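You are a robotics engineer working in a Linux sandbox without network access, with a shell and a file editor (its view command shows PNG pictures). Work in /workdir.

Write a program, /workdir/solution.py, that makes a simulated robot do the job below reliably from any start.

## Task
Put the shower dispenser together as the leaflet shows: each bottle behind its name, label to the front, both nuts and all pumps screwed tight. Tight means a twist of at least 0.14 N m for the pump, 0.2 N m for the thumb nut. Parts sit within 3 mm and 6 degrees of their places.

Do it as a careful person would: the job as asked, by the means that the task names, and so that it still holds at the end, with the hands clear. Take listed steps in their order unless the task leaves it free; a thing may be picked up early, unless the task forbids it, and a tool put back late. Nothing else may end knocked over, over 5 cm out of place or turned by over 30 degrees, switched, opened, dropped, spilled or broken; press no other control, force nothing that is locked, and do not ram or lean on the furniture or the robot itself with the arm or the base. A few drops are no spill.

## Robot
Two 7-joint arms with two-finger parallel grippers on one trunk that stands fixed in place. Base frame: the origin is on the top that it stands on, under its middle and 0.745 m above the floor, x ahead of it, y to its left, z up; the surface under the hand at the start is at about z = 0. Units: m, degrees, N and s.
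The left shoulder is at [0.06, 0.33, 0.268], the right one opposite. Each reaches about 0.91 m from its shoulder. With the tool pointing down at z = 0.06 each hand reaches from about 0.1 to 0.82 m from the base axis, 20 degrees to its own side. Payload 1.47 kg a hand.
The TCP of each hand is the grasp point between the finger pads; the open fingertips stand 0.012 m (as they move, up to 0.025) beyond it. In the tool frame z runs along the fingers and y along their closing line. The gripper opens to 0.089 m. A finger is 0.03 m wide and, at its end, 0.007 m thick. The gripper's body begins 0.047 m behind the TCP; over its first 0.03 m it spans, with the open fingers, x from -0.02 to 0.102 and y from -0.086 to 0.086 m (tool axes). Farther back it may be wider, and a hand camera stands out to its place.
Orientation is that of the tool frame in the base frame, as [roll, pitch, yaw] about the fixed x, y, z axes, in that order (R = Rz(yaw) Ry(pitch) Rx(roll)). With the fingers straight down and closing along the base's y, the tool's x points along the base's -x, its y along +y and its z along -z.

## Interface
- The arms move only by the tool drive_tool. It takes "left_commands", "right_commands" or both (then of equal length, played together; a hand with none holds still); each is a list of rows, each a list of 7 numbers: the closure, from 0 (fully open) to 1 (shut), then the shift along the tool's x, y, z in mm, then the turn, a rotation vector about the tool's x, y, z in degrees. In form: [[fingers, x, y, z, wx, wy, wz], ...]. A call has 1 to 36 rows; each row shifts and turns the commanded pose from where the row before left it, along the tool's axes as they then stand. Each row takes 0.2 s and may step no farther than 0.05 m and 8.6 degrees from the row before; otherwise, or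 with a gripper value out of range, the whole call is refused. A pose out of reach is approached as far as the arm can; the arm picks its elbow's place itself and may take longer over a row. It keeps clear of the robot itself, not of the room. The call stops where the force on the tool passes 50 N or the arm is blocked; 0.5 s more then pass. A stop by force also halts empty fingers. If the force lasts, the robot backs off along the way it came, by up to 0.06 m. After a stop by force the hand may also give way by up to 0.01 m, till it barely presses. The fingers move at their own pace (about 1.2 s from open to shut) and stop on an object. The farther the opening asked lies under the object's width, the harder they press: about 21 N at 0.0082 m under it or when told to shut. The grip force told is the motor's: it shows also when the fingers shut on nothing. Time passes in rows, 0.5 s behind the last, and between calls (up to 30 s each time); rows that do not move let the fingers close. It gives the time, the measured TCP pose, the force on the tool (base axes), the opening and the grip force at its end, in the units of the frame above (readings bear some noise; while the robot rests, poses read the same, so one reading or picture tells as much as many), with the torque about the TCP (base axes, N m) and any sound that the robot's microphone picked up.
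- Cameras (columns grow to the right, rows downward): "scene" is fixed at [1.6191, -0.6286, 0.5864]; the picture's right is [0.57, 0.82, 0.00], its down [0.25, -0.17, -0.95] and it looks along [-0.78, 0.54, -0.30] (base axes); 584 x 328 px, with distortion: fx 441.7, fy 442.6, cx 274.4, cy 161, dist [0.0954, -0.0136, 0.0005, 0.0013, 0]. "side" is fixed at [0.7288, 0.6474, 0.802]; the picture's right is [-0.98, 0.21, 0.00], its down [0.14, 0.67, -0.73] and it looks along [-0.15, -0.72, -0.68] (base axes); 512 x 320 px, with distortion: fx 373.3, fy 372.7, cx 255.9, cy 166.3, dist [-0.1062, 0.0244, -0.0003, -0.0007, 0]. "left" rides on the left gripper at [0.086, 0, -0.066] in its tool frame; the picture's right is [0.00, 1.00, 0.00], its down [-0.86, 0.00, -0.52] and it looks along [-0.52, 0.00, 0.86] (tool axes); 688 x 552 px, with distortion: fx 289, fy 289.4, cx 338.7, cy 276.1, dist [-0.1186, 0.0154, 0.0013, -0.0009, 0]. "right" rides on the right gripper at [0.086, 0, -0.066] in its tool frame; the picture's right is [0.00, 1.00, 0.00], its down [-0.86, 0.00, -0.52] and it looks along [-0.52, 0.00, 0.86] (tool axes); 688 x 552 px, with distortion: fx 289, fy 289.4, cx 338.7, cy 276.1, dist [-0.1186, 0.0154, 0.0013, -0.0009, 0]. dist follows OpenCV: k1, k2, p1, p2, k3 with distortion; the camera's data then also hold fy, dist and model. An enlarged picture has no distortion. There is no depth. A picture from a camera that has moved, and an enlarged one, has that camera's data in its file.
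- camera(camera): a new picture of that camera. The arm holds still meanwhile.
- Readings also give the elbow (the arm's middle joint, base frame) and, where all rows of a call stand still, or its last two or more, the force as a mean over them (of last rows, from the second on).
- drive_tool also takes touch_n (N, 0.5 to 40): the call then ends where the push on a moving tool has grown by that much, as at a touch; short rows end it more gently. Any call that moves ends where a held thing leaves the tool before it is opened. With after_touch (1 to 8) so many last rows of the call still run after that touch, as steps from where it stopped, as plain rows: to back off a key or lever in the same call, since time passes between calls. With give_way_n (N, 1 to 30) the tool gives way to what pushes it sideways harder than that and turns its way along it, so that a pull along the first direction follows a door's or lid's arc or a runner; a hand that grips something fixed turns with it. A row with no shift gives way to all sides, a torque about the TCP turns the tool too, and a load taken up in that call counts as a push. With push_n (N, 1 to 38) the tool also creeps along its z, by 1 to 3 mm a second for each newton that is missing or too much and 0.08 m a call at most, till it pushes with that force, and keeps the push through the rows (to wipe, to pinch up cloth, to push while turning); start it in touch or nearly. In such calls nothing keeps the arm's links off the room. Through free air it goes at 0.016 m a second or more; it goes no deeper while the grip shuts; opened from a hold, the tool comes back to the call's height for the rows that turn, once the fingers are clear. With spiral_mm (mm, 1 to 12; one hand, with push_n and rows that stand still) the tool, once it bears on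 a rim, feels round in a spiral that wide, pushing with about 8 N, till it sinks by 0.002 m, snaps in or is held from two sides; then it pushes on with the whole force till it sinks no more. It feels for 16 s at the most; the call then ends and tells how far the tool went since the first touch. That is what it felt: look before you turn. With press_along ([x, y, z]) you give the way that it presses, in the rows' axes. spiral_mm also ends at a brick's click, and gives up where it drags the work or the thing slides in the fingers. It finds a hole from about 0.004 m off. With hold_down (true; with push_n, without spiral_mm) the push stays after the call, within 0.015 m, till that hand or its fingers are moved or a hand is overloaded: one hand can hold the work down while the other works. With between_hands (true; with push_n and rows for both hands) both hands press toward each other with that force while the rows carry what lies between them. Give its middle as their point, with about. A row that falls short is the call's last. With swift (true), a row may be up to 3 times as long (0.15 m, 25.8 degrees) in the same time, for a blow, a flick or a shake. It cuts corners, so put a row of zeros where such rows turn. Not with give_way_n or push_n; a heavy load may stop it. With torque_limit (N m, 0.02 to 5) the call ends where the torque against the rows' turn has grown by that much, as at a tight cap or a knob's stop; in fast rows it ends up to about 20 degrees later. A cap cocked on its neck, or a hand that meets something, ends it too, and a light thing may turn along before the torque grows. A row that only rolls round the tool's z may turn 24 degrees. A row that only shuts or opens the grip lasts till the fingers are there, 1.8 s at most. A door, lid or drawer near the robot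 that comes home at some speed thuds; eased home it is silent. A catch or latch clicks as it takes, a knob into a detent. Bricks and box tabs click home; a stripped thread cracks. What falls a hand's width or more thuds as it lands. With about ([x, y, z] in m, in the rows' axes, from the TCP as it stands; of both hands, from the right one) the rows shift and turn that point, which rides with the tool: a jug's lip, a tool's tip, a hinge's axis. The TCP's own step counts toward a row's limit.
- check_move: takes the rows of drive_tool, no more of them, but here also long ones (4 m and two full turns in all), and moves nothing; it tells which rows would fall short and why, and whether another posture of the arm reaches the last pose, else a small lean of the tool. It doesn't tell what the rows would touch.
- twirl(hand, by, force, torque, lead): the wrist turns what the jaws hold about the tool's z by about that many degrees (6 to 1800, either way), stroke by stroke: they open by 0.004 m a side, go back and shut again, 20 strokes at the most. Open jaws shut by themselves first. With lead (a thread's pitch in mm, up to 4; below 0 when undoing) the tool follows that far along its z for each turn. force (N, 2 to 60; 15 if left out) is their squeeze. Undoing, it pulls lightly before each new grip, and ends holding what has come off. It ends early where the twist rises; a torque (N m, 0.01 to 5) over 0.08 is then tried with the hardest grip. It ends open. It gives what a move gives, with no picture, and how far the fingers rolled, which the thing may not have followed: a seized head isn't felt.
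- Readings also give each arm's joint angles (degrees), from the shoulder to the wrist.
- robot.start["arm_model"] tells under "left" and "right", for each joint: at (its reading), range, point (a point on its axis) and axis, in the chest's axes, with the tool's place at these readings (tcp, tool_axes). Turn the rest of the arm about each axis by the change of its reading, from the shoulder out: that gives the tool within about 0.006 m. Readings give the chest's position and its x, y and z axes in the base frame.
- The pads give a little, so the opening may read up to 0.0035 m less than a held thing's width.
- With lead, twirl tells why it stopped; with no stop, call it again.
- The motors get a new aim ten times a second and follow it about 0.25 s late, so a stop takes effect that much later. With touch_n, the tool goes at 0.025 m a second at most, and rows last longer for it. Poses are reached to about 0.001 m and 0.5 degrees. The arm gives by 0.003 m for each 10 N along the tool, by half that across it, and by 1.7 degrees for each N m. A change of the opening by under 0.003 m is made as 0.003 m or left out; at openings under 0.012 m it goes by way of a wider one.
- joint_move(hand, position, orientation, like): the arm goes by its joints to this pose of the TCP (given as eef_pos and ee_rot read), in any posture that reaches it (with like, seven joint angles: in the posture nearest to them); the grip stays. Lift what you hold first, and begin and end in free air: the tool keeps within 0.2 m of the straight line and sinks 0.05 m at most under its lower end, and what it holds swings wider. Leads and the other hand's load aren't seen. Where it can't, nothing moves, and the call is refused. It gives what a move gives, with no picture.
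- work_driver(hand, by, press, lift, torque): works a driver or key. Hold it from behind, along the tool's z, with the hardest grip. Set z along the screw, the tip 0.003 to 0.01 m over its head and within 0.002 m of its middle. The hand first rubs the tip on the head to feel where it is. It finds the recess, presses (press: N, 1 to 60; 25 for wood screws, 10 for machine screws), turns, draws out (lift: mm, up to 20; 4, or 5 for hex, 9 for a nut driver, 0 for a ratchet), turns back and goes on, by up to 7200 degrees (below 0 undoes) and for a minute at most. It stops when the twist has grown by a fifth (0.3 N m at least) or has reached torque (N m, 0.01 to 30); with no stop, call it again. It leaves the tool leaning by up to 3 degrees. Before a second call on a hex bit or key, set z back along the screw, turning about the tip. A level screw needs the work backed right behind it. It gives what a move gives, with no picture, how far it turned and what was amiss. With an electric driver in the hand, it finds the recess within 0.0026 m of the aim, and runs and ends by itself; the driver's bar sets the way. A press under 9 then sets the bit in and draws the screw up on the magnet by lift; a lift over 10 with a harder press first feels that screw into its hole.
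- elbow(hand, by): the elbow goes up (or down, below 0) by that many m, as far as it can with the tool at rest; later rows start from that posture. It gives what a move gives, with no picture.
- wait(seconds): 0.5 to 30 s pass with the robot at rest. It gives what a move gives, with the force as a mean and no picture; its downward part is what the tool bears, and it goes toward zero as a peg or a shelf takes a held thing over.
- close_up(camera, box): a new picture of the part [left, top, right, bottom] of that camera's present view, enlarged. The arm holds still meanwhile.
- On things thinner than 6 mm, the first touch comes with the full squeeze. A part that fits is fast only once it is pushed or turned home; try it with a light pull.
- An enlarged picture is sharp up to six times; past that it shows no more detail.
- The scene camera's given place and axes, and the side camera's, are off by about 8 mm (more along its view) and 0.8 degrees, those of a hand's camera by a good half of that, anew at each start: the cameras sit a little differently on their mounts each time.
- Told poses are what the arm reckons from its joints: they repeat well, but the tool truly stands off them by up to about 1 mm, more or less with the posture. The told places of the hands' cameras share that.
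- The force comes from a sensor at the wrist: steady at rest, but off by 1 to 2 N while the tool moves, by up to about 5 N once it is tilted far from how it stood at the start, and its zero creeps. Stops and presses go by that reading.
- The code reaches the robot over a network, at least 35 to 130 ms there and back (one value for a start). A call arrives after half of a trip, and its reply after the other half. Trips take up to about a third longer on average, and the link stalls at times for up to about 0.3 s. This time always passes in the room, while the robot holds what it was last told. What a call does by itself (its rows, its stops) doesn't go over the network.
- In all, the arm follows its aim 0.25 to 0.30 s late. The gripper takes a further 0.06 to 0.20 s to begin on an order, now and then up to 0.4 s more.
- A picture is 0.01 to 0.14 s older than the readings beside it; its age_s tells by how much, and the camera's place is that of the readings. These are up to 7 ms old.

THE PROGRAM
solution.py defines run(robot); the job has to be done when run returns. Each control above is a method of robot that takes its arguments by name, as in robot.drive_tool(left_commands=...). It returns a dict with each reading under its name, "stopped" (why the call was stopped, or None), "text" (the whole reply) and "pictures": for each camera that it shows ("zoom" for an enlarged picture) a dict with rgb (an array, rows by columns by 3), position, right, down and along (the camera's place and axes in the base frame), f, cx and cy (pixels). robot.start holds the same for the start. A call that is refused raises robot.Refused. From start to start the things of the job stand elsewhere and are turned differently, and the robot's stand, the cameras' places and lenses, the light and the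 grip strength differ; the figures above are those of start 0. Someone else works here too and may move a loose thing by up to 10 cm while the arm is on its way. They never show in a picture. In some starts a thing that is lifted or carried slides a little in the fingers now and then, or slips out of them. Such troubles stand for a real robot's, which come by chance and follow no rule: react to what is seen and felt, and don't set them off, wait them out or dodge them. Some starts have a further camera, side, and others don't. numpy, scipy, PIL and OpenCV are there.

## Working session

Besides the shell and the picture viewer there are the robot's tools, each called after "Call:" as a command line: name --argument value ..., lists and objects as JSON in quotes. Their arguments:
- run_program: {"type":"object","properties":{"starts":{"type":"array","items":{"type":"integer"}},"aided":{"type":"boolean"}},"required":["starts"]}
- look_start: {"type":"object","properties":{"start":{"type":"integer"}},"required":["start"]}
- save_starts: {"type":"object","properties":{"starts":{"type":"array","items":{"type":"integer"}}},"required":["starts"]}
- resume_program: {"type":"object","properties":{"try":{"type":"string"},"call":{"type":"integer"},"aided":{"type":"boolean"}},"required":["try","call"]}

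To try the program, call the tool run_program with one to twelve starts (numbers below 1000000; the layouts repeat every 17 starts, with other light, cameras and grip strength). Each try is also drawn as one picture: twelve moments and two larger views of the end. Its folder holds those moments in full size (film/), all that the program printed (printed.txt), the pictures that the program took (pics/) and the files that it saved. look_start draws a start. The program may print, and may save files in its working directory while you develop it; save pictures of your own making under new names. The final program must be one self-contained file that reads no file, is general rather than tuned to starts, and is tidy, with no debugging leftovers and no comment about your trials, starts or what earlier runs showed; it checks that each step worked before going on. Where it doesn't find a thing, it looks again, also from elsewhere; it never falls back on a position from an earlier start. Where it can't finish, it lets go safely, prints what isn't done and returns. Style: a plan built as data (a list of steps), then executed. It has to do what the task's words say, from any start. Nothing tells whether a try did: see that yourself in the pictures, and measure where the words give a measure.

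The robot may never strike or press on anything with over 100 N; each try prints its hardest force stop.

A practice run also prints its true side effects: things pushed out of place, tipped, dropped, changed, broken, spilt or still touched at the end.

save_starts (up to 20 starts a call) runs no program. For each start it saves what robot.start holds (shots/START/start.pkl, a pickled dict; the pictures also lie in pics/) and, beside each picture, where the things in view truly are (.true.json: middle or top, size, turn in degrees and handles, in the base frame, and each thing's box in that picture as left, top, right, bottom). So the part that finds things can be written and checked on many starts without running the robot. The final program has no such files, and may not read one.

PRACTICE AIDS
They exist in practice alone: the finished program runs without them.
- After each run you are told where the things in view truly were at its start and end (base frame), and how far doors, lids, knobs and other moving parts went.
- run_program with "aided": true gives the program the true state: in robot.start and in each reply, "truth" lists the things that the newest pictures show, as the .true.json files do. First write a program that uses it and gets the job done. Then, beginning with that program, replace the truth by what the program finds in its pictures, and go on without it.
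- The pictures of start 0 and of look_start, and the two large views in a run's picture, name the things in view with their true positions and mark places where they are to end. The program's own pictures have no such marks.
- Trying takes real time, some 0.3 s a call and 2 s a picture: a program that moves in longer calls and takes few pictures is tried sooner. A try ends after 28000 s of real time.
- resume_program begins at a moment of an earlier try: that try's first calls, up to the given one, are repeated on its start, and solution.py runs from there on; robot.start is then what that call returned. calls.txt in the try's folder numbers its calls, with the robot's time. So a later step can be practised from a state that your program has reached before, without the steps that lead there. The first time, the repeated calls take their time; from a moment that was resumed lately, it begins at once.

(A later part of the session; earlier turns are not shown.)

```bash
cd /workdir && diff -r src src_v11 && cat src/a_base.py src/b_arm.py src/c_space.py
```

```text
"""Assemble the shower dispenser: three bottles, the locking bar, two thumb nuts, three pumps.

Poses are 4x4 matrices in the base frame. A part's frame has its origin under the middle of its
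foot, z up and x toward its front (name plates, label, nozzle). Lengths in m, angles in degrees.
"""
from contextlib import suppress
from dataclasses import dataclass, replace
from functools import cache
from itertools import cycle, islice, permutations, product

import cv2
import numpy as np
from scipy.spatial import ConvexHull
from scipy.spatial.transform import Rotation

# ---------------------------------------------------------------- dimensions of the kit

BOARD_TOP = 0.009
BASE_HALF, BASE_TOP = (0.045, 0.140), 0.012
POCKET_YS, POCKET_HALF, POCKET_TOP = (-0.07, 0.0, 0.07), 0.031, 0.037
POST_YS, POST_RADIUS, POST_TOP, STUD_TOP = (-0.122, 0.122), 0.007, 0.117, 0.136
BOTTLE_HALF, BOTTLE_SHOULDER, BOTTLE_TOP = 0.025, 0.105, 0.131
NECK_RADIUS, MOUTH_RADIUS = 0.012, 0.0095
BAR_HALF, BAR_THICK, BAR_REST = (0.022, 0.137), 0.006, 0.012
NUT_RADIUS, NUT_HEIGHT = 0.0123, 0.016
COLLAR_RADIUS, COLLAR_HEIGHT, HEAD_RADIUS, PUMP_TOP = 0.016, 0.016, 0.0113, 0.040
NOZZLE_REACH, BARREL_RADIUS, TUBE_RADIUS, TUBE_LENGTH = 0.032, 0.0057, 0.003, 0.100
RACK_HALF, RACK_ENDS, RACK_SHELF, RACK_TOP = 0.021, (-0.114, 0.124), 0.036, 0.112
COLLAR_SEAT = 0.1192
LEAFLET_HALF, LEAFLET_HEIGHT, LEAFLET_LEAN = 0.21, 0.30, 30


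@dataclass(frozen=True)
class Thread:
    """Its pitch, the turn from its start until it is tight, the twist to feel, and the last pull after that."""
    pitch: float
    travel: float
    twist: float
    last_pull: int

    @property
    def depth(self):
        return self.pitch * self.travel / 360


THREADS = {"nut": Thread(0.001, 2160, 0.22, 75), "pump": Thread(0.003, 714, 0.17, 9)}

# ---------------------------------------------------------------- the robot

FULL_OPENING = 0.0888
SHOULDER = {"left": np.array([0.06, 0.33, 0.268]), "right": np.array([0.06, -0.33, 0.268])}
UPPER_ARM, FOREARM, WRIST_OFFSET, HAND_LENGTH = 0.298, 0.351, 0.076, 0.247
CAMERA = np.array([0.086, 0.0, -0.066])
WRIST_RANGE = 150
UP = np.array([0.0, 0.0, 1.0])
SIX_WAYS = np.vstack([np.eye(3), -np.eye(3)])
DOWN = np.diag([1.0, -1.0, -1.0, 1.0])


class Setback(Exception):
    """A step did not work out this time; it may be tried again."""


class Refusal(Setback):
    """The robot turned a call down, so nothing has moved."""


def wrap(angle):
    return (angle + 180) % 360 - 180


def norm(vector):
    return float(np.linalg.norm(vector))


def pose(position=(0, 0, 0), turn=(0, 0, 0)):
    """Pose from a position and a rotation vector."""
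    out = np.eye(4)
    out[:3, :3] = cv2.Rodrigues(np.radians(np.array(turn, float)))[0]
    out[:3, 3] = position
    return out


def upright(position, yaw):
    return pose(position, (0, 0, yaw))


def raised(frame, height):
    return pose(UP * height) @ frame


def inverse(frame):
    return np.linalg.inv(frame)


def apply(frame, points):
    return np.asarray(points, float) @ frame[:3, :3].T + frame[:3, 3]


def turn_of(frame):
    return Rotation.from_matrix(frame[:3, :3]).as_rotvec(degrees=True)


def heading(frame):
    """Turn about the vertical that is left when the tilt is taken out."""
    return float(np.degrees(np.arctan2(frame[1, 0] - frame[0, 1], frame[0, 0] + frame[1, 1])))


def bearing(vector):
    return float(np.degrees(np.arctan2(vector[1], vector[0])))


def tilt(frame):
    return float(np.degrees(np.arccos(np.clip(frame[2, 2], -1, 1))))


def tool_pose(position, yaw, lean=(0, 0, 0)):
    """Fingers down, the camera toward yaw, then leant about the tool's own axes."""
    return upright(position, yaw) @ DOWN @ pose(turn=lean)


def tool_yaw(tool):
    return heading(tool @ DOWN)


def tool_lean(tool):
    return turn_of(inverse(tool_pose((0, 0, 0), tool_yaw(tool))) @ tool)


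def leant(tool):
    return tilt(tool @ DOWN)


def fingertip_reach(opening):
    """How far the fingertips stand beyond the TCP; the linkage swings on an arc."""
    return -0.0308 + np.sqrt(0.055 ** 2 - ((opening - 0.018) / 2) ** 2)


# ---------------------------------------------------------------- moving

class Link:
    """The connection to the robot, with its latest readings."""

    def __init__(self, robot):
        self.robot = robot
        self.state = dict(robot.start)

    def act(self, control, **arguments):
        try:
            reply = getattr(self.robot, control)(**arguments)
        except self.robot.Refused as refusal:
            raise Refusal(f"{control} was refused: {refusal}") from None
        self.state.update(reply)
        return reply


class Offset:
    """How far a tool truly stands from where its arm reckons it to be."""

    def __init__(self):
        self.frame = np.eye(4)


class Arm:
    def __init__(self, link, name):
        self.link, self.name = link, name
        self.side = 1 if name == "left" else -1
        self.closure = 0.0
        self.offset, self.lens = Offset(), Lens()
        self.aim = self.tool

    def read(self, key):
        return np.array(self.link.state[f"{self.name}_{key}"], float)

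    @property
    def tool(self):
        turn = Rotation.from_euler("xyz", self.read("ee_rot"), degrees=True)
        return pose(self.position, turn.as_rotvec(degrees=True))

    @property
    def position(self):
        return apply(self.offset.frame, self.read("eef_pos"))

    @property
    def opening(self):
        return float(self.read("opening"))

    def azimuth(self, position):
        """The tool's yaw at which the last joint is in the middle of its range."""
        return bearing(position - SHOULDER[self.name])

    def wrist_turn(self, tool):
        return wrap(tool_yaw(tool) - self.azimuth(tool[:3, 3]))

    @property
    def yaw(self):
        """The aimed yaw, counted on past a half turn as the last joint counts it."""
        rough = self.azimuth(self.position) + self.side * self.read("joint angles")[6]
        return rough + wrap(tool_yaw(self.aim) - rough)

    def wrist(self, tool):
        """The way from the shoulder to the middle of the wrist."""
        axis = tool[:3, 2]
        flange = tool[:3, 3] - HAND_LENGTH * axis - SHOULDER[self.name]
        outward = flange * (1, 1, 0) - (flange[:2] @ axis[:2]) * axis
        return flange - WRIST_OFFSET * outward / norm(outward)

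    def spare_reach(self, tool):
        wrist = self.wrist(tool)
        return min(UPPER_ARM + FOREARM - 0.009 - norm(wrist), norm(wrist[:2]) - 0.10 + min(wrist[2], 0))

    def elbow(self, tool):
        """The way from the shoulder to the elbow when that is as high as it goes."""
        wrist = self.wrist(tool)
        way = wrist / norm(wrist)
        above = (UP - way[2] * way) / np.sqrt(1 - way[2] ** 2)
        out = (UPPER_ARM ** 2 - FOREARM ** 2 + norm(wrist) ** 2) / (2 * norm(wrist))
        return out * way + np.sqrt(max(0, UPPER_ARM ** 2 - out ** 2)) * above

    def upper_arm_axis(self, tool):
        return SHOULDER[self.name] + np.outer((0.45, 0.6, 0.8), self.elbow(tool))

    def forearm_points(self, tool):
        """The outline of the elbow and the forearm."""
        girth = np.linspace(0.085, 0.055, 8)[:, None, None] * SIX_WAYS
        return (SHOULDER[self.name] + np.linspace(self.elbow(tool), self.wrist(tool), 8)[:, None] + girth).reshape(-1, 3)

    def reaches(self, tool):
        return self.spare_reach(tool) > 0 and abs(self.wrist_turn(tool)) <= WRIST_RANGE

    def run(self, control, **arguments):
        """Call a control that leaves the aim where the tool is."""
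        reply = self.link.act(control, **arguments)
        self.aim = self.tool
        return reply

    def drive(self, rows, **options):
        """Play rows of [shift in m, turn]; returns why they were stopped, or None."""
        for first in range(0, len(rows), 36):
            part = np.array(rows[first:first + 36], float)
            commands = [[self.closure, *(row[:3] * 1000).tolist(), *row[3:].tolist()] for row in part]
            aim = self.aim
            stopped = self.run("drive_tool", **{f"{self.name}_commands": commands}, **options)["stopped"]
            if stopped:
                return stopped
            for row in part:
                aim = aim @ pose(row[:3], row[3:])
            # The readings scatter about the aim, so they correct it only in part.
            slip = inverse(self.aim) @ aim
            if norm(slip[:3, 3]) < 0.002 and norm(turn_of(slip)) < 1:
                self.aim = self.aim @ pose(0.7 * slip[:3, 3], 0.7 * turn_of(slip))
        return None

    def detour(self, first, last):
        """A waypoint that keeps a wide swing from passing close to the shoulder."""
        ends = [tool[:2, 3] - SHOULDER[self.name][:2] for tool in (first, last)]
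        middle = (ends[0] + ends[1]) / 2
        radius = min(map(norm, ends))
        if norm(middle) > min(radius, 0.33) - 0.01:
            return []
        spot = np.r_[SHOULDER[self.name][:2] + middle * radius / norm(middle), first[2, 3]]
        turn = (self.wrist_turn(first) + self.wrist_turn(last)) / 2
        return [tool_pose(spot, self.azimuth(spot) + turn, (tool_lean(first) + tool_lean(last)) / 2)]

    def within_reach(self, tool):
        """The pose, drawn in toward the shoulder as far as the arm needs."""
        inward = upright((0, 0, 0), self.azimuth(tool[:3, 3]))[:3, 0] * -0.01
        for _ in range(15):
            if self.spare_reach(tool) > 0.003 or norm(tool[:2, 3] - SHOULDER[self.name][:2]) < 0.4:
                break
            tool = pose(inward) @ tool
        return tool

    def sweep(self, targets, start, speed=0.1, spin=60, yaw=None):
        """Poses a row apart along straight legs; the wrist takes the way round that its range allows."""
        poses, here, yaw_here = [], start, self.yaw
        for target in targets:
            yaw_there = self.azimuth(target[:3, 3]) + self.wrist_turn(target) if yaw is None else yaw
            if abs(wrap(yaw_there - yaw_here)) < 20 and abs(self.wrist_turn(target)) > WRIST_RANGE:
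                yaw_there = yaw_here + wrap(yaw_there - yaw_here)
            before = np.r_[here[:3, 3], yaw_here, tool_lean(here)]
            change = np.r_[target[:3, 3], yaw_there, tool_lean(target)] - before
            angle = abs(change[3]) + norm(change[4:])
            count = int(np.ceil(max(norm(change[:3]) / speed, angle / spin) / 0.2 - 1e-4))
            weights = np.r_[0.5, np.ones(count - 1), 0.5] if count > 1 else np.ones(count)
            for share in np.cumsum(weights) / weights.sum():
                values = before + share * change
                poses.append(tool_pose(values[:3], values[3], values[4:]))
            here, yaw_here = target, yaw_there
        return poses

    def rows_through(self, targets, speed, spin, yaw=None):
        poses = [self.aim, *self.sweep(targets, self.aim, speed, spin, yaw)]
        steps = [inverse(here) @ there for here, there in zip(poses, poses[1:])]
        return [np.r_[step[:3, 3], turn_of(step)] for step in steps]

    def move(self, *targets, speed=0.2, yaw=None, brisk=False):
        """Move through free air and make sure of arriving."""
        rows = self.rows_through(targets, speed, 90 if brisk else 42, yaw)
        stopped = self.drive(rows + [np.zeros(6)] * (2 if brisk else 1), **({"swift": True} if brisk else {}))
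        if not stopped and not self.stands_at(targets[-1]):
            stopped = self.drive([np.zeros(6)] * 2) or norm(self.read("contact_force")) > 8 and "it met something"
        if not stopped and not self.stands_at(targets[-1]):
            stopped = self.drive(self.rows_through(targets[-1:], 0.05, 20, yaw) + [np.zeros(6)] * 2)
        if stopped or not self.stands_at(targets[-1]):
            raise Setback(f"the {self.name} hand did not arrive ({stopped or 'out of reach'})")

    def stands_at(self, target):
        miss = inverse(target) @ self.tool
        return norm(miss[:3, 3]) < 0.003 and norm(turn_of(miss)) < 2

    def approach(self, target, touch, speed=0.025):
        """Move slowly until something is touched; tells whether it was."""
        return self.drive(self.rows_through([target], speed, 20), touch_n=touch) is not None

    def look(self, at=None, zoom=1):
        """A picture of the hand's camera, enlarged round a point if asked."""
        view = View(self.link.act("camera", camera=self.name)["pictures"][self.name], self)
        if zoom == 1:
            return view
        size = np.array(view.rgb.shape[1::-1])
        half = size / zoom / 2
        middle = np.clip(view.pixels(at), half, size - half)
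        box = [int(edge) for edge in (*(middle - half), *(middle + half))]
        return View(self.link.act("close_up", camera=self.name, box=box)["pictures"]["zoom"], self)

    def set_opening(self, opening):
        """Have the fingers go to this opening during the next move."""
        self.closure = float(np.clip(1 - opening / FULL_OPENING, 0, 1))

    def grip(self, opening=0.0):
        self.set_opening(opening)
        self.drive([np.zeros(6)])

    def swing(self, tool):
        """Go by the joints, into the posture that has the elbow up over the line from the shoulder to the wrist."""
        like = [-self.side * bearing(self.wrist(tool)), 10, 0, 90, 0, 80, self.side * self.wrist_turn(tool)]
        told = inverse(self.offset.frame) @ tool
        self.run("joint_move", hand=self.name, position=told[:3, 3].tolist(), like=[float(angle) for angle in like],
                 orientation=Rotation.from_matrix(tool[:3, :3]).as_euler("xyz", degrees=True).tolist())
        if leant(tool) > 25:
            with suppress(Setback):
                self.run("elbow", hand=self.name, by=0.2)

    @property
    def strayed(self):
        """Whether the elbow has swung aside or the wrist has flipped."""
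        return bool((np.abs(self.read("joint angles")[[2, 4]]) > (25, 90)).any())


# ---------------------------------------------------------------- free space

def block(low, high, spacing=0.01):
    """Points over the faces of a box."""
    axes = [np.linspace(a, b, max(2, int(np.ceil(abs(b - a) / spacing)) + 1)) for a, b in zip(low, high)]
    points = np.array(list(product(*axes)))
    return points[(np.isclose(points, low) | np.isclose(points, high)).any(axis=1)]


def ring(radius, z, count=24):
    angle = np.linspace(0, 2 * np.pi, count, endpoint=False)
    return np.c_[radius * np.cos(angle), radius * np.sin(angle), np.full(count, z)]


def hand_pieces(opening):
    """The fingers, their links and the hand's body, as clouds of points in the tool frame."""
    inner, tip = opening / 2, fingertip_reach(opening)
    knuckle = np.array([0, np.interp(opening, [0, 0.045, 0.089], [0.055, 0.071, 0.087]),
                        np.interp(opening, [0, 0.045, 0.089], [-0.041, -0.047, -0.069])])
    link = np.linspace([0, inner + 0.016, tip - 0.042], knuckle, 9)
    root = np.linspace([0, inner + 0.003, tip - 0.042], [0, 0.015, -0.06], 9)
    finger = [np.vstack([block((-0.016, inner, tip - 0.04), (0.016, inner + 0.007, tip)),
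                         block((-0.010, inner + 0.007, tip - 0.04), (0.010, inner + 0.013, tip - 0.01))]),
              np.vstack([bar + (x, 0, 0) for bar in (link, root) for x in np.linspace(-0.011, 0.011, 5)])]
    round_slice = np.sign(ring(1, 0, 32)) * np.abs(ring(1, 0, 32)) ** 0.6
    body = [round_slice * (np.interp(z, [-0.145, -0.047], [0.036, 0.024]), 0.051, 0) + (0, 0, z)
            for z in np.linspace(-0.145, -0.047, 8)]
    return [*finger, *[piece * (1, -1, 1) for piece in finger],
            np.vstack([*body, block((-0.02, -0.04, -0.048), (0.02, 0.04, -0.047), 0.006)])]


def hand_points(opening):
    """The outline of the hand, with its plug, camera and wrist."""
    return np.vstack([*hand_pieces(opening),
                      block((-0.056, -0.018, -0.119), (-0.033, 0.018, -0.081), 0.013),
                      block((0.074, -0.014, -0.097), (0.109, 0.014, -0.062), 0.007),
                      np.linspace((0.036, 0, -0.118), (0.08, 0, -0.087), 6),
                      ring(0.052, -0.16), ring(0.05, -0.20), ring(0.06, -0.24), ring(0.07, -0.30)])


def fingertips(opening):
    sides = [side * (opening / 2 + thickness) for side in (-1, 1) for thickness in (0, 0.007)]
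    return np.array([(x, y, fingertip_reach(opening)) for x, y in product((-0.015, 0, 0.015), sides)])


class Box:
    def __init__(self, frame, low, high):
        low, high = np.array(low, float), np.array(high, float)
        middle = frame @ pose((low + high) / 2)
        self.into, self.half = inverse(middle), (high - low) / 2
        extent = np.abs(middle[:3, :3]) @ self.half
        self.low, self.high = middle[:3, 3] - extent, middle[:3, 3] + extent

    def distance(self, points):
        beyond = np.abs(apply(self.into, points)) - self.half
        return np.linalg.norm(np.maximum(beyond, 0), axis=1) + np.minimum(beyond.max(axis=1), 0)


def clearance(points, boxes, enough=0.02):
    """The least distance from the points to the boxes, below zero where one is inside."""
    low, high = points.min(axis=0) - enough, points.max(axis=0) + enough
    near = [box for box in boxes if (box.low < high).all() and (box.high > low).all()]
    return min([enough] + [float(box.distance(points).min()) for box in near])


SOLIDS = {
    "bottle": [((-BOTTLE_HALF, -BOTTLE_HALF, 0), (BOTTLE_HALF, BOTTLE_HALF, BOTTLE_SHOULDER)),
               ((-NECK_RADIUS, -NECK_RADIUS, BOTTLE_SHOULDER), (NECK_RADIUS, NECK_RADIUS, BOTTLE_TOP))],
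    "bar": [((-BAR_HALF[0], -BAR_HALF[1], 0), (BAR_HALF[0], BAR_HALF[1], BAR_THICK))],
    "nut": [((-0.011, -0.011, 0), (0.011, 0.011, NUT_HEIGHT))],
    "pump": [((-0.015, -0.015, 0), (0.015, 0.015, COLLAR_HEIGHT)),
             ((-0.011, -0.011, COLLAR_HEIGHT), (0.011, 0.011, PUMP_TOP)),
             ((0, -0.004, 0.032), (NOZZLE_REACH, 0.004, 0.038)),
             ((-0.003, -0.003, -TUBE_LENGTH), (0.003, 0.003, 0))],
    "holder": [((-BASE_HALF[0], -BASE_HALF[1], 0), (BASE_HALF[0], BASE_HALF[1], BASE_TOP)),
               ((-POCKET_HALF, -0.101, 0), (POCKET_HALF, 0.101, POCKET_TOP)),
               *[((-POST_RADIUS, y - POST_RADIUS, 0), (POST_RADIUS, y + POST_RADIUS, POST_TOP)) for y in POST_YS],
               *[((-0.003, y - 0.003, 0), (0.003, y + 0.003, STUD_TOP)) for y in POST_YS]],
    "leaflet": [((-0.17, -LEAFLET_HALF - 0.01, -0.1), (0.01, LEAFLET_HALF + 0.01, LEAFLET_HEIGHT + 0.005))],
    "bar rest": [((-0.026, y - 0.007, -BAR_REST), (0.026, y + 0.007, 0)) for y in (-0.035, 0.035)],
    "rack": [((-RACK_HALF, RACK_ENDS[0], RACK_SHELF - 0.006), (RACK_HALF, RACK_ENDS[1], RACK_TOP)),
             *[((-RACK_HALF, y - 0.006 * (y > 0), 0), (RACK_HALF, y + 0.006 * (y < 0), RACK_TOP)) for y in RACK_ENDS]],
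}


def solids(kind, frame):
    return [Box(frame, low, high) for low, high in SOLIDS[kind]]


def outline(kind):
    return np.vstack([block(low, high, 0.015) for low, high in SOLIDS[kind]])
```

```bash
cd /workdir && sed -n 1,270p src/f_hands.py
```

```text
# ---------------------------------------------------------------- picking up and setting down

@dataclass(frozen=True)
class Handle:
    """How a kind of part is gripped, and the heights over its seat that matter when it is set down."""
    width: float
    play: float
    lowest: float
    lowest_aslant: float
    lined_up: float
    first_touch: float
    slack: float
    spiral_mm: float


HANDLES = {
    "bottle": Handle(2 * NECK_RADIUS, 0.026, 0.1065, 0.107, 0.050, 0.032, 0.006, 3),
    "bar": Handle(2 * BAR_HALF[0], 0.012, -0.004, 0, 0.045, 0.032, 0.008, 2),
    "nut": Handle(2 * NUT_RADIUS, 0.017, 0.003, 0.001, 0.030, 0.013, 0.0035, 3),
    "pump": Handle(2 * COLLAR_RADIUS, 0.016, 0.0035, -0.003, 0.125, 0.012, 0.003, 4),
}
ALL_ROUND = tuple(range(-180, 180, 15))
GRIP_YAWS = {"bottle": ALL_ROUND, "bar": (-90, 90), "nut": ALL_ROUND, "pump": (0, 180)}
LEANS = (0, 10, -10, 20, -20, 30, -30)

# Further places by which a lying part can be shifted, each with the width there.
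SPARE_GRIPS = {
    "bottle": [((0, 0, z), 2 * BOTTLE_HALF) for z in (0.025, 0.055, 0.085)],
    "pump": [((0, 0, z), TUBE_RADIUS + BARREL_RADIUS) for z in np.arange(-0.08, -0.015, 0.01)],
}
PARKING = {"left": np.array([0.28, 0.30, 0.42]), "right": np.array([0.30, -0.42, 0.40])}
LOOKING_HEIGHT = 0.32
EASY = 5

# Where the hand passes, as steps back along the fingers and up from its grip.
WAY_IN = ((0, 0), (0.02, 0), (0.05, 0), (0.075, 0), (0.075, 0.05))
PICK_PATH = (*WAY_IN, (0, 0.03), (0, 0.06), (0, 0.1))
SHIFT_PATH = (*WAY_IN, (0.025, 0.03), (0.025, 0.06))
PLACE_PATH = ((0, 0), (0, 0.03), (0.06, 0))


def hold_of(kind, yaw, lean=0.0, aslant=False):
    """The tool's pose in the frame of the part that it holds."""
    handle, angle = HANDLES[kind], np.radians(lean)
    height = (handle.lowest_aslant if aslant else handle.lowest) + 0.008 * np.cos(angle) + 0.015 * abs(np.sin(angle))
    return tool_pose((0, 0, height), yaw, (0, lean, 0)) @ pose((0, 0, 0.008 - fingertip_reach(handle.width)))


def holds_of(part, shifting):
    """Ways to hold a part as it rests: how awkward each is, the hold, and the width between the fingers."""
    kind, width = part.kind, HANDLES[part.kind].width
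    if not fallen(part):
        for yaw, lean in product(GRIP_YAWS[kind], LEANS):
            yield abs(lean) / 7 + (yaw / 50) ** 2 * (kind == "bottle"), hold_of(kind, yaw, lean), width
    elif overturned(part):
        for yaw, lean in product(ALL_ROUND, LEANS if shifting else (60,)):
            yield 0, upside_down(NUT_HEIGHT) @ hold_of(kind, yaw, lean, aslant=True), width
    else:
        for roll, slant, side in product((0, 20, -20), (30, 45, 60, 75, 90), (0, 1)):
            hold = hold_of(kind, bearing(part.frame[2]) + roll + 180 * side, slant * (2 * side - 1), aslant=True)
            yield abs(roll) / 12 + (kind == "nut" and slant == 45), hold, width
    if shifting:
        yield from {"nut": pinches, "bar": bar_holds}.get(kind, spare_holds)(part)


def spare_holds(part):
    """Holds that are good only for shifting a lying bottle or pump out of a tight place."""
    kind, into, lengthwise = part.kind, inverse(part.frame), part.frame[:3, 2]
    if abs(lengthwise[2]) < (0.65 if kind == "pump" else 0.4):
        rolls = (0,) if kind == "bottle" else (0, 8, -8, 16, -16)
        for (point, width), turn, lean, roll in product(SPARE_GRIPS[kind], (0, 180), range(-35, 36, 5), rolls):
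            tool = tool_pose(apply(part.frame, point), bearing(lengthwise) + turn, (roll, lean, 0))
            if kind == "pump" and np.abs(apply(inverse(into @ tool), ring(COLLAR_RADIUS, 0))[:, 0]).min() < 0.019:
                continue
            awkward = 1 + 15 * norm(np.subtract(point, HEARTS[kind])) + abs(roll) / 12 + abs(lean) / 40
            yield awkward, into @ backed(tool, fingertip_reach(width) - 0.006), width


def bar_holds(bar):
    """Holds for shifting the bar: across an end, or by the strip beside a hole, with a fingertip's corner in that hole."""
    ends = product((0,), (-0.115, 0.115), range(-35, 36, 10), (2 * BAR_HALF[0],))
    strips = product((-0.0175, 0.0175), POCKET_YS, (-45, -35, -27, 27, 35, 45), (0.009,))
    for (x, y, lean, width), yaw, roll in product([*ends, *strips], GRIP_YAWS["bar"], range(-15, 16, 3)):
        corner = (0.0125 * np.sign(lean * abs(x)), 0, -fingertip_reach(width) - 0.001)
        hold = tool_pose((x, y, 0), yaw, (roll, 0, 0)) @ pose(turn=(0, lean, 0)) @ pose(corner)
        hold = off_the_floor(bar, off_the_floor(bar, hold, width), width + HANDLES["bar"].play)
        bite = BAR_THICK - apply(hold, fingertips(width))[::2, 2].reshape(3, 2).min(axis=0).max()
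        if bite > 0.003:
            yield 4 + 20 * abs(y) + abs(lean) / 40 - 700 * min(bite, 0.005), hold, width


def pinches(nut):
    """Holds for shifting a nut. The leading corners of the pads reach close to a wall, and a little way under a shelf."""
    body = apply(nut.frame, np.vstack(SHAPES["nut"].pieces))
    for turn, lean, aside in product(ALL_ROUND, (-40, -32, -24, -12, -1, 1, 12, 24, 32), (0, 0.007, 0.013, 0.018)):
        tool = tool_pose(heart(nut), bearing(nut.frame[:3, 2]) + turn, (0, lean, 0))
        across = apply(inverse(tool), body)[:, 1]
        width, askew = np.ptp(across), abs(np.sin(np.radians(2 * turn))) * (not nut_on_end(nut))
        tool = tool @ pose((-np.sign(lean) * aside - 0.006 * np.tan(np.radians(lean)), across.min() + width / 2, 0))
        awkward = 1 + 3 * askew + abs(lean) / 40 + (aside / 0.006) ** 2
        yield awkward, inverse(nut.frame) @ backed(tool, fingertip_reach(width) - 0.006), round(width, 3)


def off_the_floor(part, hold, width):
    """The hold, raised as far as the fingertips need to clear what the part lies on."""
    floor = max(underside(part.kind, part.frame), 0)
    if not fallen(part):
        floor = min(floor, BOARD_TOP)
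    tips = apply(part.frame @ hold, fingertips(width))
    return inverse(part.frame) @ raised(part.frame @ hold, max(0, floor + 0.001 - tips[:, 2].min()))


@cache
def hand_above_tips(opening):
    points = hand_points(opening)
    return points[points[:, 2] < fingertip_reach(opening) - 0.012]


def backed(tool, distance):
    return tool @ pose((0, 0, -distance))


@dataclass
class Grasp:
    part: Part
    arm: Arm
    hold: np.ndarray
    width: float
    goal: np.ndarray
    cost: float
    origin: np.ndarray = None

    @property
    def place(self):
        return self.goal @ self.hold

    @property
    def firm(self):
        return max(self.width - 0.005, 0.001) < self.arm.opening < self.width + 0.005

    @property
    def opening(self):
        return self.width + HANDLES[self.part.kind].play


class Hands:
    """The two arms; one works while the other is parked."""

    def __init__(self, link, bench):
        self.bench = bench
        self.arms = [Arm(link, "right"), Arm(link, "left")]
        self.grasp, self.failed_picks = None, []
        # The obstacles' boxes are oversize; as a last resort a hand that feels its way may cut into them this far.
        self.leeway = 0.0

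    def use(self, arm):
        for other in self.arms:
            if other is not arm:
                self.park(other)

    def park(self, arm):
        spot = PARKING[arm.name]
        if norm(arm.position - spot) > 0.02:
            self.travel(arm, tool_pose(spot, arm.azimuth(spot)))

    def nearest(self, spot):
        """The arm that reaches this spot at ease, by preference the one already at work."""
        return max(self.arms, key=lambda arm: min(arm.spare_reach(tool_pose(spot, 0)), 0.05)
                   + 0.2 * min(arm.side * spot[1], -0.05) - 0.01 * norm(arm.position - spot))

    def own_body(self, arm, parked=False):
        """Rough boxes round the trunk and the other hand."""
        other = next(other for other in self.arms if other is not arm)
        tool = tool_pose(PARKING[other.name], other.azimuth(PARKING[other.name])) if parked else other.tool
        return [Box(np.eye(4), (-0.1, -0.05, 0), (0.125, 0.05, 0.6)), Box(tool, (-0.07, -0.1, -0.5), (0.12, 0.1, 0.03))]

    def obstacles(self, arm, without=None, parked=False):
        return self.bench.obstacles(without) + self.own_body(arm, parked)

    def travel(self, arm, target):
        """Rise enough to clear everything, cross over and come down. High, far or sharply turning moves
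        go by the joints, which keeps the elbow up; with a load, only the turning ones do."""
        points, load = hand_points(max(arm.opening, FULL_OPENING * (1 - arm.closure))), self.grasp
        if load:
            points = np.vstack([points, apply(inverse(load.hold), outline(load.part.kind))])
        things, body = self.bench.obstacles(load and load.part), self.own_body(arm)
        start, best = arm.aim, (-np.inf, 0, [])
        by_joints = max(leant(start), leant(target)) > 35 and norm(turn_of(inverse(start) @ target)) > 20
        by_joints |= not load and (arm.strayed or start[2, 3] > LOOKING_HEIGHT - 0.01 or norm((target - start)[:2, 3]) > 0.15)
        lowest = min(start[2, 3], target[2, 3], 0.36)
        if by_joints:
            lowest = 0.36 if load and load.part.kind != "nut" else LOOKING_HEIGHT
        for height in np.arange(lowest, 0.40, 0.015):
            first, last = (arm.within_reach(raised(tool, max(0, height - tool[2, 3]))) for tool in (start, target))
            legs = [first, *arm.detour(first, last), last]
            passing = [apply(tool, points) for tool in arm.sweep(legs[1:], first) or [last]]
            room, elbow_room = (min(clearance(cloud, boxes, 0.015) for cloud in passing) for boxes in (things, body))
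            # The arm keeps clear of the robot by itself, so that counts for less.
            if room + elbow_room / 10 > best[0] + 0.001:
                best = (room + elbow_room / 10, room, legs)
            if min(room, elbow_room) > 0.014:
                break
        _, room, legs = best
        if room < 0:
            raise Setback(f"the {arm.name} hand finds no free way")
        pace = {"speed": 0.15} if load else {"speed": 0.3, "brisk": True}
        if not by_joints:
            arm.move(*legs, *[target] * bool(load), **pace)
        else:
            try:
                arm.move(legs[0], **pace)
            except Setback:
                if load or arm.position[2] < 0.28:
                    raise
            if load:
                arm.swing(arm.within_reach(tool_pose(legs[-1][:3, 3], tool_yaw(legs[-1]))))
            arm.swing(legs[-1])
        if not arm.stands_at(target):
            arm.move(target, speed=0.15 if load else 0.2)

    def look_around(self, centre, arm=None, back=0.07, stagger=0.0, zoom=1):
        """Views of a spot from four sides, from above everything. Stands that are staggered
        to the left and right tell a turn of the lens from a turn of what it sees."""
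        spot = np.r_[centre[:2], LOOKING_HEIGHT]
        arm, views = arm or self.nearest(spot), []
        for turn in np.array([-135, -45, 45, 135]) * (-1 if arm.wrist_turn(arm.aim) > 0 else 1):
            stand = apply(upright(spot, arm.azimuth(spot) + turn), (back, 0, 0))
            stand[1] += stagger if turn % 180 < 90 else -stagger
            views += self.look_from([(arm, arm.within_reach(tool_pose(stand, arm.azimuth(stand) + turn)))], centre, zoom)
        return views

    def look_from(self, stands, at, zoom):
        """The view, as a list, from the first of these arms and poses that is free and in reach."""
        for arm, tool in stands:
            points = apply(tool, hand_points(FULL_OPENING))
            if arm.reaches(tool) and clearance(points, self.obstacles(arm, parked=True)) > 0.012:
                self.use(arm)
                arm.set_opening(FULL_OPENING)
                with suppress(Refusal):
                    self.travel(arm, tool)
                    return [arm.look(at, zoom)]
        return []

    def look_at_front(self, frame, eye, leans, zoom=1):
        """The view, as a list, of a frame's origin from a place in front of it."""
        eye = apply(frame, eye)
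        arms = sorted(self.arms, key=lambda arm: -arm.side * frame[1, 3])
        return self.look_from([(arm, tool_pose(eye, heading(frame) + turn, (0, lean, 0)) @ pose(-CAMERA))
                               for lean, turn, arm in product(leans, (0, 35, -35), arms)], frame[:3, 3], zoom)

    def look_under(self, centre, zoom=1):
        """Views of a spot from low down on either side of the rack."""
        sides = [upright(centre, heading(self.bench.rack.frame) + turn) for turn in (-160, 160, 20, -20)]
        return [view for side in sides for view in self.look_at_front(side, (0.28, 0, 0.255), (0, -20), zoom)]

    def nearness_to_leaflet(self, arm, tool):
        """A long reach lowers the upper arm toward its top edge; an outward one swings the shoulder's housing at it."""
        room = clearance(arm.upper_arm_axis(tool), self.bench.leaflet, 0.072)
        return 120 * (0.072 - room) + max(0, arm.side * bearing(arm.wrist(tool)) - 25) / 10

    def options(self, part, goals, shifting_holds):
        """Each grasp that has both the part and one of the goals in reach."""
        lying, righting = fallen(part), fallen(part) and not shifting_holds
        turns = range(0, 360, 30) if righting else (0, 180) if part.kind == "bar" else (0,)
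        for (awkward, hold, width), arm in product(shifting_holds or holds_of(part, shifting=False), self.arms):
            hold, setting = off_the_floor(part, hold, width), np.eye(4)
            pick = part.frame @ hold
            if leant(pick) > 66 or not (arm.reaches(pick) and arm.reaches(raised(pick, 0.15))):
```

```bash
cd /workdir && sed -n 270,503p src/f_hands.py
```

```text
            if leant(pick) > 66 or not (arm.reaches(pick) and arm.reaches(raised(pick, 0.15))):
                continue
            if righting and overturned(part):
                # One hold cannot turn a nut right over, so it is first laid on its side.
                setting = resting("nut", tool_pose((0, 0, 0), 0, (0, -30, 0)) @ inverse(hold))
            awkward += 4 * max(0, -arm.side * pick[1, 3]) + 3 * sum(
                other is arm and np.abs(failed - pick).max() < 0.3 for other, failed in self.failed_picks)
            for (rank, goal), turn in product(enumerate(goals), turns):
                if part.kind == "nut" and not lying and not shifting_holds:
                    goal = upright(goal[:3, 3], arm.azimuth(goal[:3, 3]) - tool_yaw(hold))
                grasp = Grasp(part, arm, hold, width, goal @ pose(turn=(0, 0, turn)) @ setting, awkward + 0.1 * rank)
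                place = grasp.place
                if leant(place) < 66 and arm.reaches(place) and arm.reaches(raised(place, 0.13)):
                    spare = min(map(arm.spare_reach, (pick, raised(pick, 0.15), place, raised(place, 0.13))))
                    grasp.cost += 60 * max(0, (0.06 if righting else 0.02) - spare)
                    grasp.cost += abs(wrap(tool_yaw(place) - tool_yaw(pick))) / 180
                    for tool in (pick, place):
                        grasp.cost += (arm.wrist_turn(tool) / 170) ** 2 + lying * (leant(tool) / 50) ** 2
                        grasp.cost += self.nearness_to_leaflet(arm, tool)
                    yield grasp

    def best_grasp(self, part, goals, shifting_holds=(), limit=np.inf):
        """The least awkward grasp that leaves hand and arm room where the part is and where it goes, or None."""
        boxes = {arm: self.obstacles(arm, part, parked=True) for arm in self.arms}
        best, rooms = None, {}

        def room_along(grasp, tool, path):
            arm, key = grasp.arm, (grasp.arm, tool.tobytes())
            if key not in rooms:
                rooms[key] = clearance(arm.forearm_points(tool), boxes[arm], 0.012)
                for back, up in path:
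                    if rooms[key] > 0.002:
                        points = apply(raised(backed(tool, back), up), hand_above_tips(grasp.opening))
                        leeway = self.leeway * (back < 0.06 and path is not PLACE_PATH)
                        rooms[key] = min(rooms[key], clearance(points, boxes[arm], rooms[key]) + leeway)
            return rooms[key]

        for grasp in sorted(self.options(part, goals, shifting_holds), key=lambda grasp: grasp.cost):
            if grasp.cost >= limit:
                break
            pick = part.frame @ grasp.hold
            room = room_along(grasp, pick, SHIFT_PATH if shifting_holds else PICK_PATH)
            if room > 0.002:
                room = min(room, room_along(grasp, grasp.place, PLACE_PATH))
                stubbed = clearance(apply(pick, fingertips(grasp.opening)), boxes[grasp.arm]) < -0.001
                grasp.cost += (0.012 - room) * 400 + 12 * stubbed
            if room > 0.002 and grasp.cost < limit:
                best, limit = grasp, grasp.cost
        return best

    def shifting_grasp(self, part, limit):
        """A grasp that shifts the part to where its next move is less awkward than the limit, or toward there."""
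        def usable(way):
            hold = way[1]
            return self.best_grasp(part, [backed(part.frame @ hold, 0.025) @ inverse(hold)], [way])

        holds = list(islice(filter(usable, sorted(holds_of(part, shifting=True), key=lambda way: way[0])), 100))
        if not holds:
            return None
        rests, places, better = part.frame, self.bench.resting_places(part), []
        for frame in places:
            part.frame = frame
            trial = self.best_grasp(part, self.bench.next_places(part)[:2], limit=limit)
            better += [(trial.cost, frame)] if trial else []
            if sum(cost < EASY - 1 for cost, _ in better) == 8:
                break
        part.frame = rests
        if not better:
            return None
        goals = [frame for _, frame in sorted(better, key=lambda place: place[0])[:12]]

        def way_left(frame):
            return norm((frame - goals[0])[:2, 3])

        places.sort(key=way_left)
        halfway = [frame for frame in places if way_left(frame) < way_left(rests) - 0.08]
        for choice in (goals, halfway, places if limit == np.inf else []):
            grasp = self.best_grasp(part, choice[::len(choice) // 60 + 1], holds)
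            if grasp:
                return grasp
        return None

    def take(self, grasp):
        """Pick the part up from where it is seen to be just before."""
        part, arm, expected = grasp.part, grasp.arm, grasp.part.frame
        self.failed_picks.append((arm, part.frame @ grasp.hold))
        self.use(arm)
        arm.set_opening(grasp.opening)
        self.travel(arm, backed(part.frame @ grasp.hold, 0.075))
        match = self.bench.recheck(part, [arm.look()])
        if norm(part.frame[:3, 3] - expected[:3, 3]) > 0.008 or match < (0.62 if part.last_seen is None else 0.35):
            self.bench.lose(part)
            raise Setback(f"the {part.name} is not where it was seen")
        pick = part.frame @ grasp.hold
        arm.move(backed(pick, 0.07))
        unloaded = arm.read("contact_force")[2]
        if arm.approach(pick, touch=5) and norm(arm.position - pick[:3, 3]) > 0.005:
            self.bench.lose(part)
            raise Setback(f"the fingers met something on the way to the {part.name}")
        arm.grip()
        if not grasp.firm:
            self.bench.lose(part)
            raise Setback(f"the fingers did not close on the {part.name}")
        across = apply(inverse(arm.tool), heart(part))[1]
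        grasp.origin, grasp.hold = part.frame, inverse(part.frame) @ arm.tool @ pose((0, across, 0))
        if part.kind in THREADS and not fallen(part) and part.frame[2, 3] > BOARD_TOP + POST_TOP:
            self.free_from_thread(grasp, unloaded)
        self.grasp = grasp
        self.bench.fitted.discard(part)

    def free_from_thread(self, grasp, unloaded):
        """A part that has caught on its thread comes off only when it is turned back to the start and then pulled."""
        arm, axis = grasp.arm, pose(grasp.part.frame[:3, 3])
        arm.drive(arm.rows_through([axis @ pose(turn=(0, 0, 24)) @ inverse(axis) @ arm.aim], 0.02, 15), torque_limit=0.1)
        arm.drive(arm.rows_through([raised(arm.aim, 0.01)], 0.002, 15) + [np.zeros(6)] * 3)
        if arm.read("contact_force")[2] < unloaded - 2:
            arm.move(raised(arm.aim, -0.01), speed=0.02)
            self.bench.lose(grasp.part)
            raise Setback(f"{grasp.part.name} does not come off its thread")

    def keep_hold(self):
        """Make sure that the load is still in the fingers, and note where it is."""
        grasp = self.grasp
        grasp.part.frame = grasp.arm.tool @ inverse(grasp.hold)
        if not grasp.firm:
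            raise Setback(f"the {grasp.part.name} slipped out of the fingers")

    def draw_out(self):
        """Draw the load sideways from under whatever would be in the way of lifting the hand or the load."""
        grasp, arm = self.grasp, self.grasp.arm
        boxes, heights = self.bench.obstacles(grasp.part), np.arange(0, 0.15, 0.015)
        hand = np.vstack([apply(raised(arm.aim, height), hand_above_tips(grasp.width)) for height in heights])
        load = np.vstack([apply(raised(grasp.part.frame, height), outline(grasp.part.kind)) for height in heights[2:]])
        shifts = np.vstack([np.zeros(3), *[ring(radius, 0.002, 12) for radius in (0.01, 0.02, 0.03, 0.04)]])
        for swept, shift in product((np.vstack([hand, load]), hand), shifts):
            if clearance(swept + shift, boxes) > 0.002:
                arm.approach(pose(shift) @ arm.aim, touch=5)
                return
        if arm.approach(raised(arm.aim, 0.12), touch=8):
            raise Setback(f"the {grasp.part.name} cannot be lifted from where it lies")

    def carry(self):
        """Lift the load clear and bring it over its goal."""
        grasp = self.grasp
        arm, kind = grasp.arm, grasp.part.kind
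        standing_pump = kind == "pump" and not fallen(grasp.part)
        if fallen(grasp.part) or kind == "nut":
            self.draw_out()
        arm.move(raised(arm.aim, TUBE_LENGTH + 0.015 if standing_pump else 0.03), speed=0.08)
        self.keep_hold()
        self.travel(arm, raised(grasp.place, HANDLES[kind].lined_up))

    def look_at_load(self):
        """See how the load now sits in the fingers; returns the view."""
        grasp = self.grasp
        self.keep_hold()
        view = grasp.arm.look()
        self.bench.in_fingers(grasp.part, view, grasp.arm.tool)
        grasp.hold = inverse(grasp.part.frame) @ grasp.arm.tool
        return view

    def thread_tube(self, height):
        """Feel a pump's tube into the opening under it, then let the collar down to this height over its seat."""
        grasp, arm = self.grasp, self.grasp.arm
        for aside in ((0, 0), (0.006, 0), (-0.006, 0), (0, 0.006), (0, -0.006), (0.012, 0), (-0.012, 0)):
            place = pose(upright((0, 0, 0), tool_yaw(grasp.place))[:3, :2] @ aside) @ grasp.place
            arm.move(raised(place, TUBE_LENGTH + 0.014), speed=0.08)
            touched = (arm.approach(raised(place, TUBE_LENGTH - 0.008), touch=2)
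                       or arm.approach(raised(grasp.place, height), touch=5))
            self.keep_hold()
            if not touched:
                return
            arm.move(raised(arm.aim, 0.008))
        raise Setback(f"the tube of {grasp.part.name} does not go in")

    def lower(self, feel=True):
        """Set the load down by touch; tells whether it reached its goal."""
        grasp, arm = self.grasp, self.grasp.arm
        handle = HANDLES[grasp.part.kind]
        arm.move(raised(grasp.place, handle.first_touch), speed=0.08)
        arm.approach(raised(grasp.place, -0.004), touch=3, speed=0.015)
        self.keep_hold()
        if feel and arm.position[2] - grasp.place[2, 3] > handle.slack:
            downward = arm.aim[:3, :3].T @ -UP
            arm.drive([np.zeros(6)] * 3, push_n=4, spiral_mm=handle.spiral_mm, press_along=downward.tolist())
            self.keep_hold()
        return arm.position[2] - grasp.place[2, 3] < handle.slack

    def push_with_tube(self):
        """Bring the held pump to its goal, push its tube gently ahead from there, and draw it back."""
        grasp, arm = self.grasp, self.grasp.arm
        self.carry()
        self.look_at_load()
        arm.approach(grasp.place, touch=3)
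        start = arm.aim
        arm.approach(push_from(grasp.goal) @ start, touch=4, speed=0.015)
        arm.move(start, speed=0.05)
        self.keep_hold()

    def release(self):
        grasp, arm = self.grasp, self.grasp.arm
        grasp.part.frame, self.grasp, self.failed_picks, self.leeway = grasp.goal, None, [], 0.0
        arm.grip(grasp.width + 0.012)
        arm.move(backed(arm.aim, 0.03), arm.within_reach(backed(arm.aim, 0.06)))

    def set_aside(self, goal):
        """Bring the load to a plain standing place and leave it there."""
        grasp = self.grasp
        grasp.goal = goal
        self.carry()
        self.look_at_load()
        if grasp.part.kind == "pump" and tilt(goal) < 25:
            self.thread_tube(0.016)
        self.lower(feel=False)
        self.release()
        self.bench.lose(grasp.part)

    def let_go(self):
        """After a setback: put a load back, open the fingers and draw back."""
        grasp = self.grasp
        if grasp and grasp.firm:
            try:
                self.set_aside(grasp.origin if tilt(grasp.origin) < 25 else grasp.goal)
            except Setback:
                if self.grasp and grasp.firm:
                    grasp.arm.approach(raised(grasp.arm.aim, -grasp.arm.position[2]), touch=3)
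        if self.grasp:
            self.bench.lose(grasp.part, grasp.arm.tool @ inverse(grasp.hold))
            self.grasp = None
        for arm in self.arms:
            if arm.closure > 0.9:
                arm.grip(arm.opening + 0.014)
            if arm.position[2] < 0.25:
                arm.drive(arm.rows_through([arm.within_reach(backed(arm.aim, 0.06))], 0.08, 30))
```

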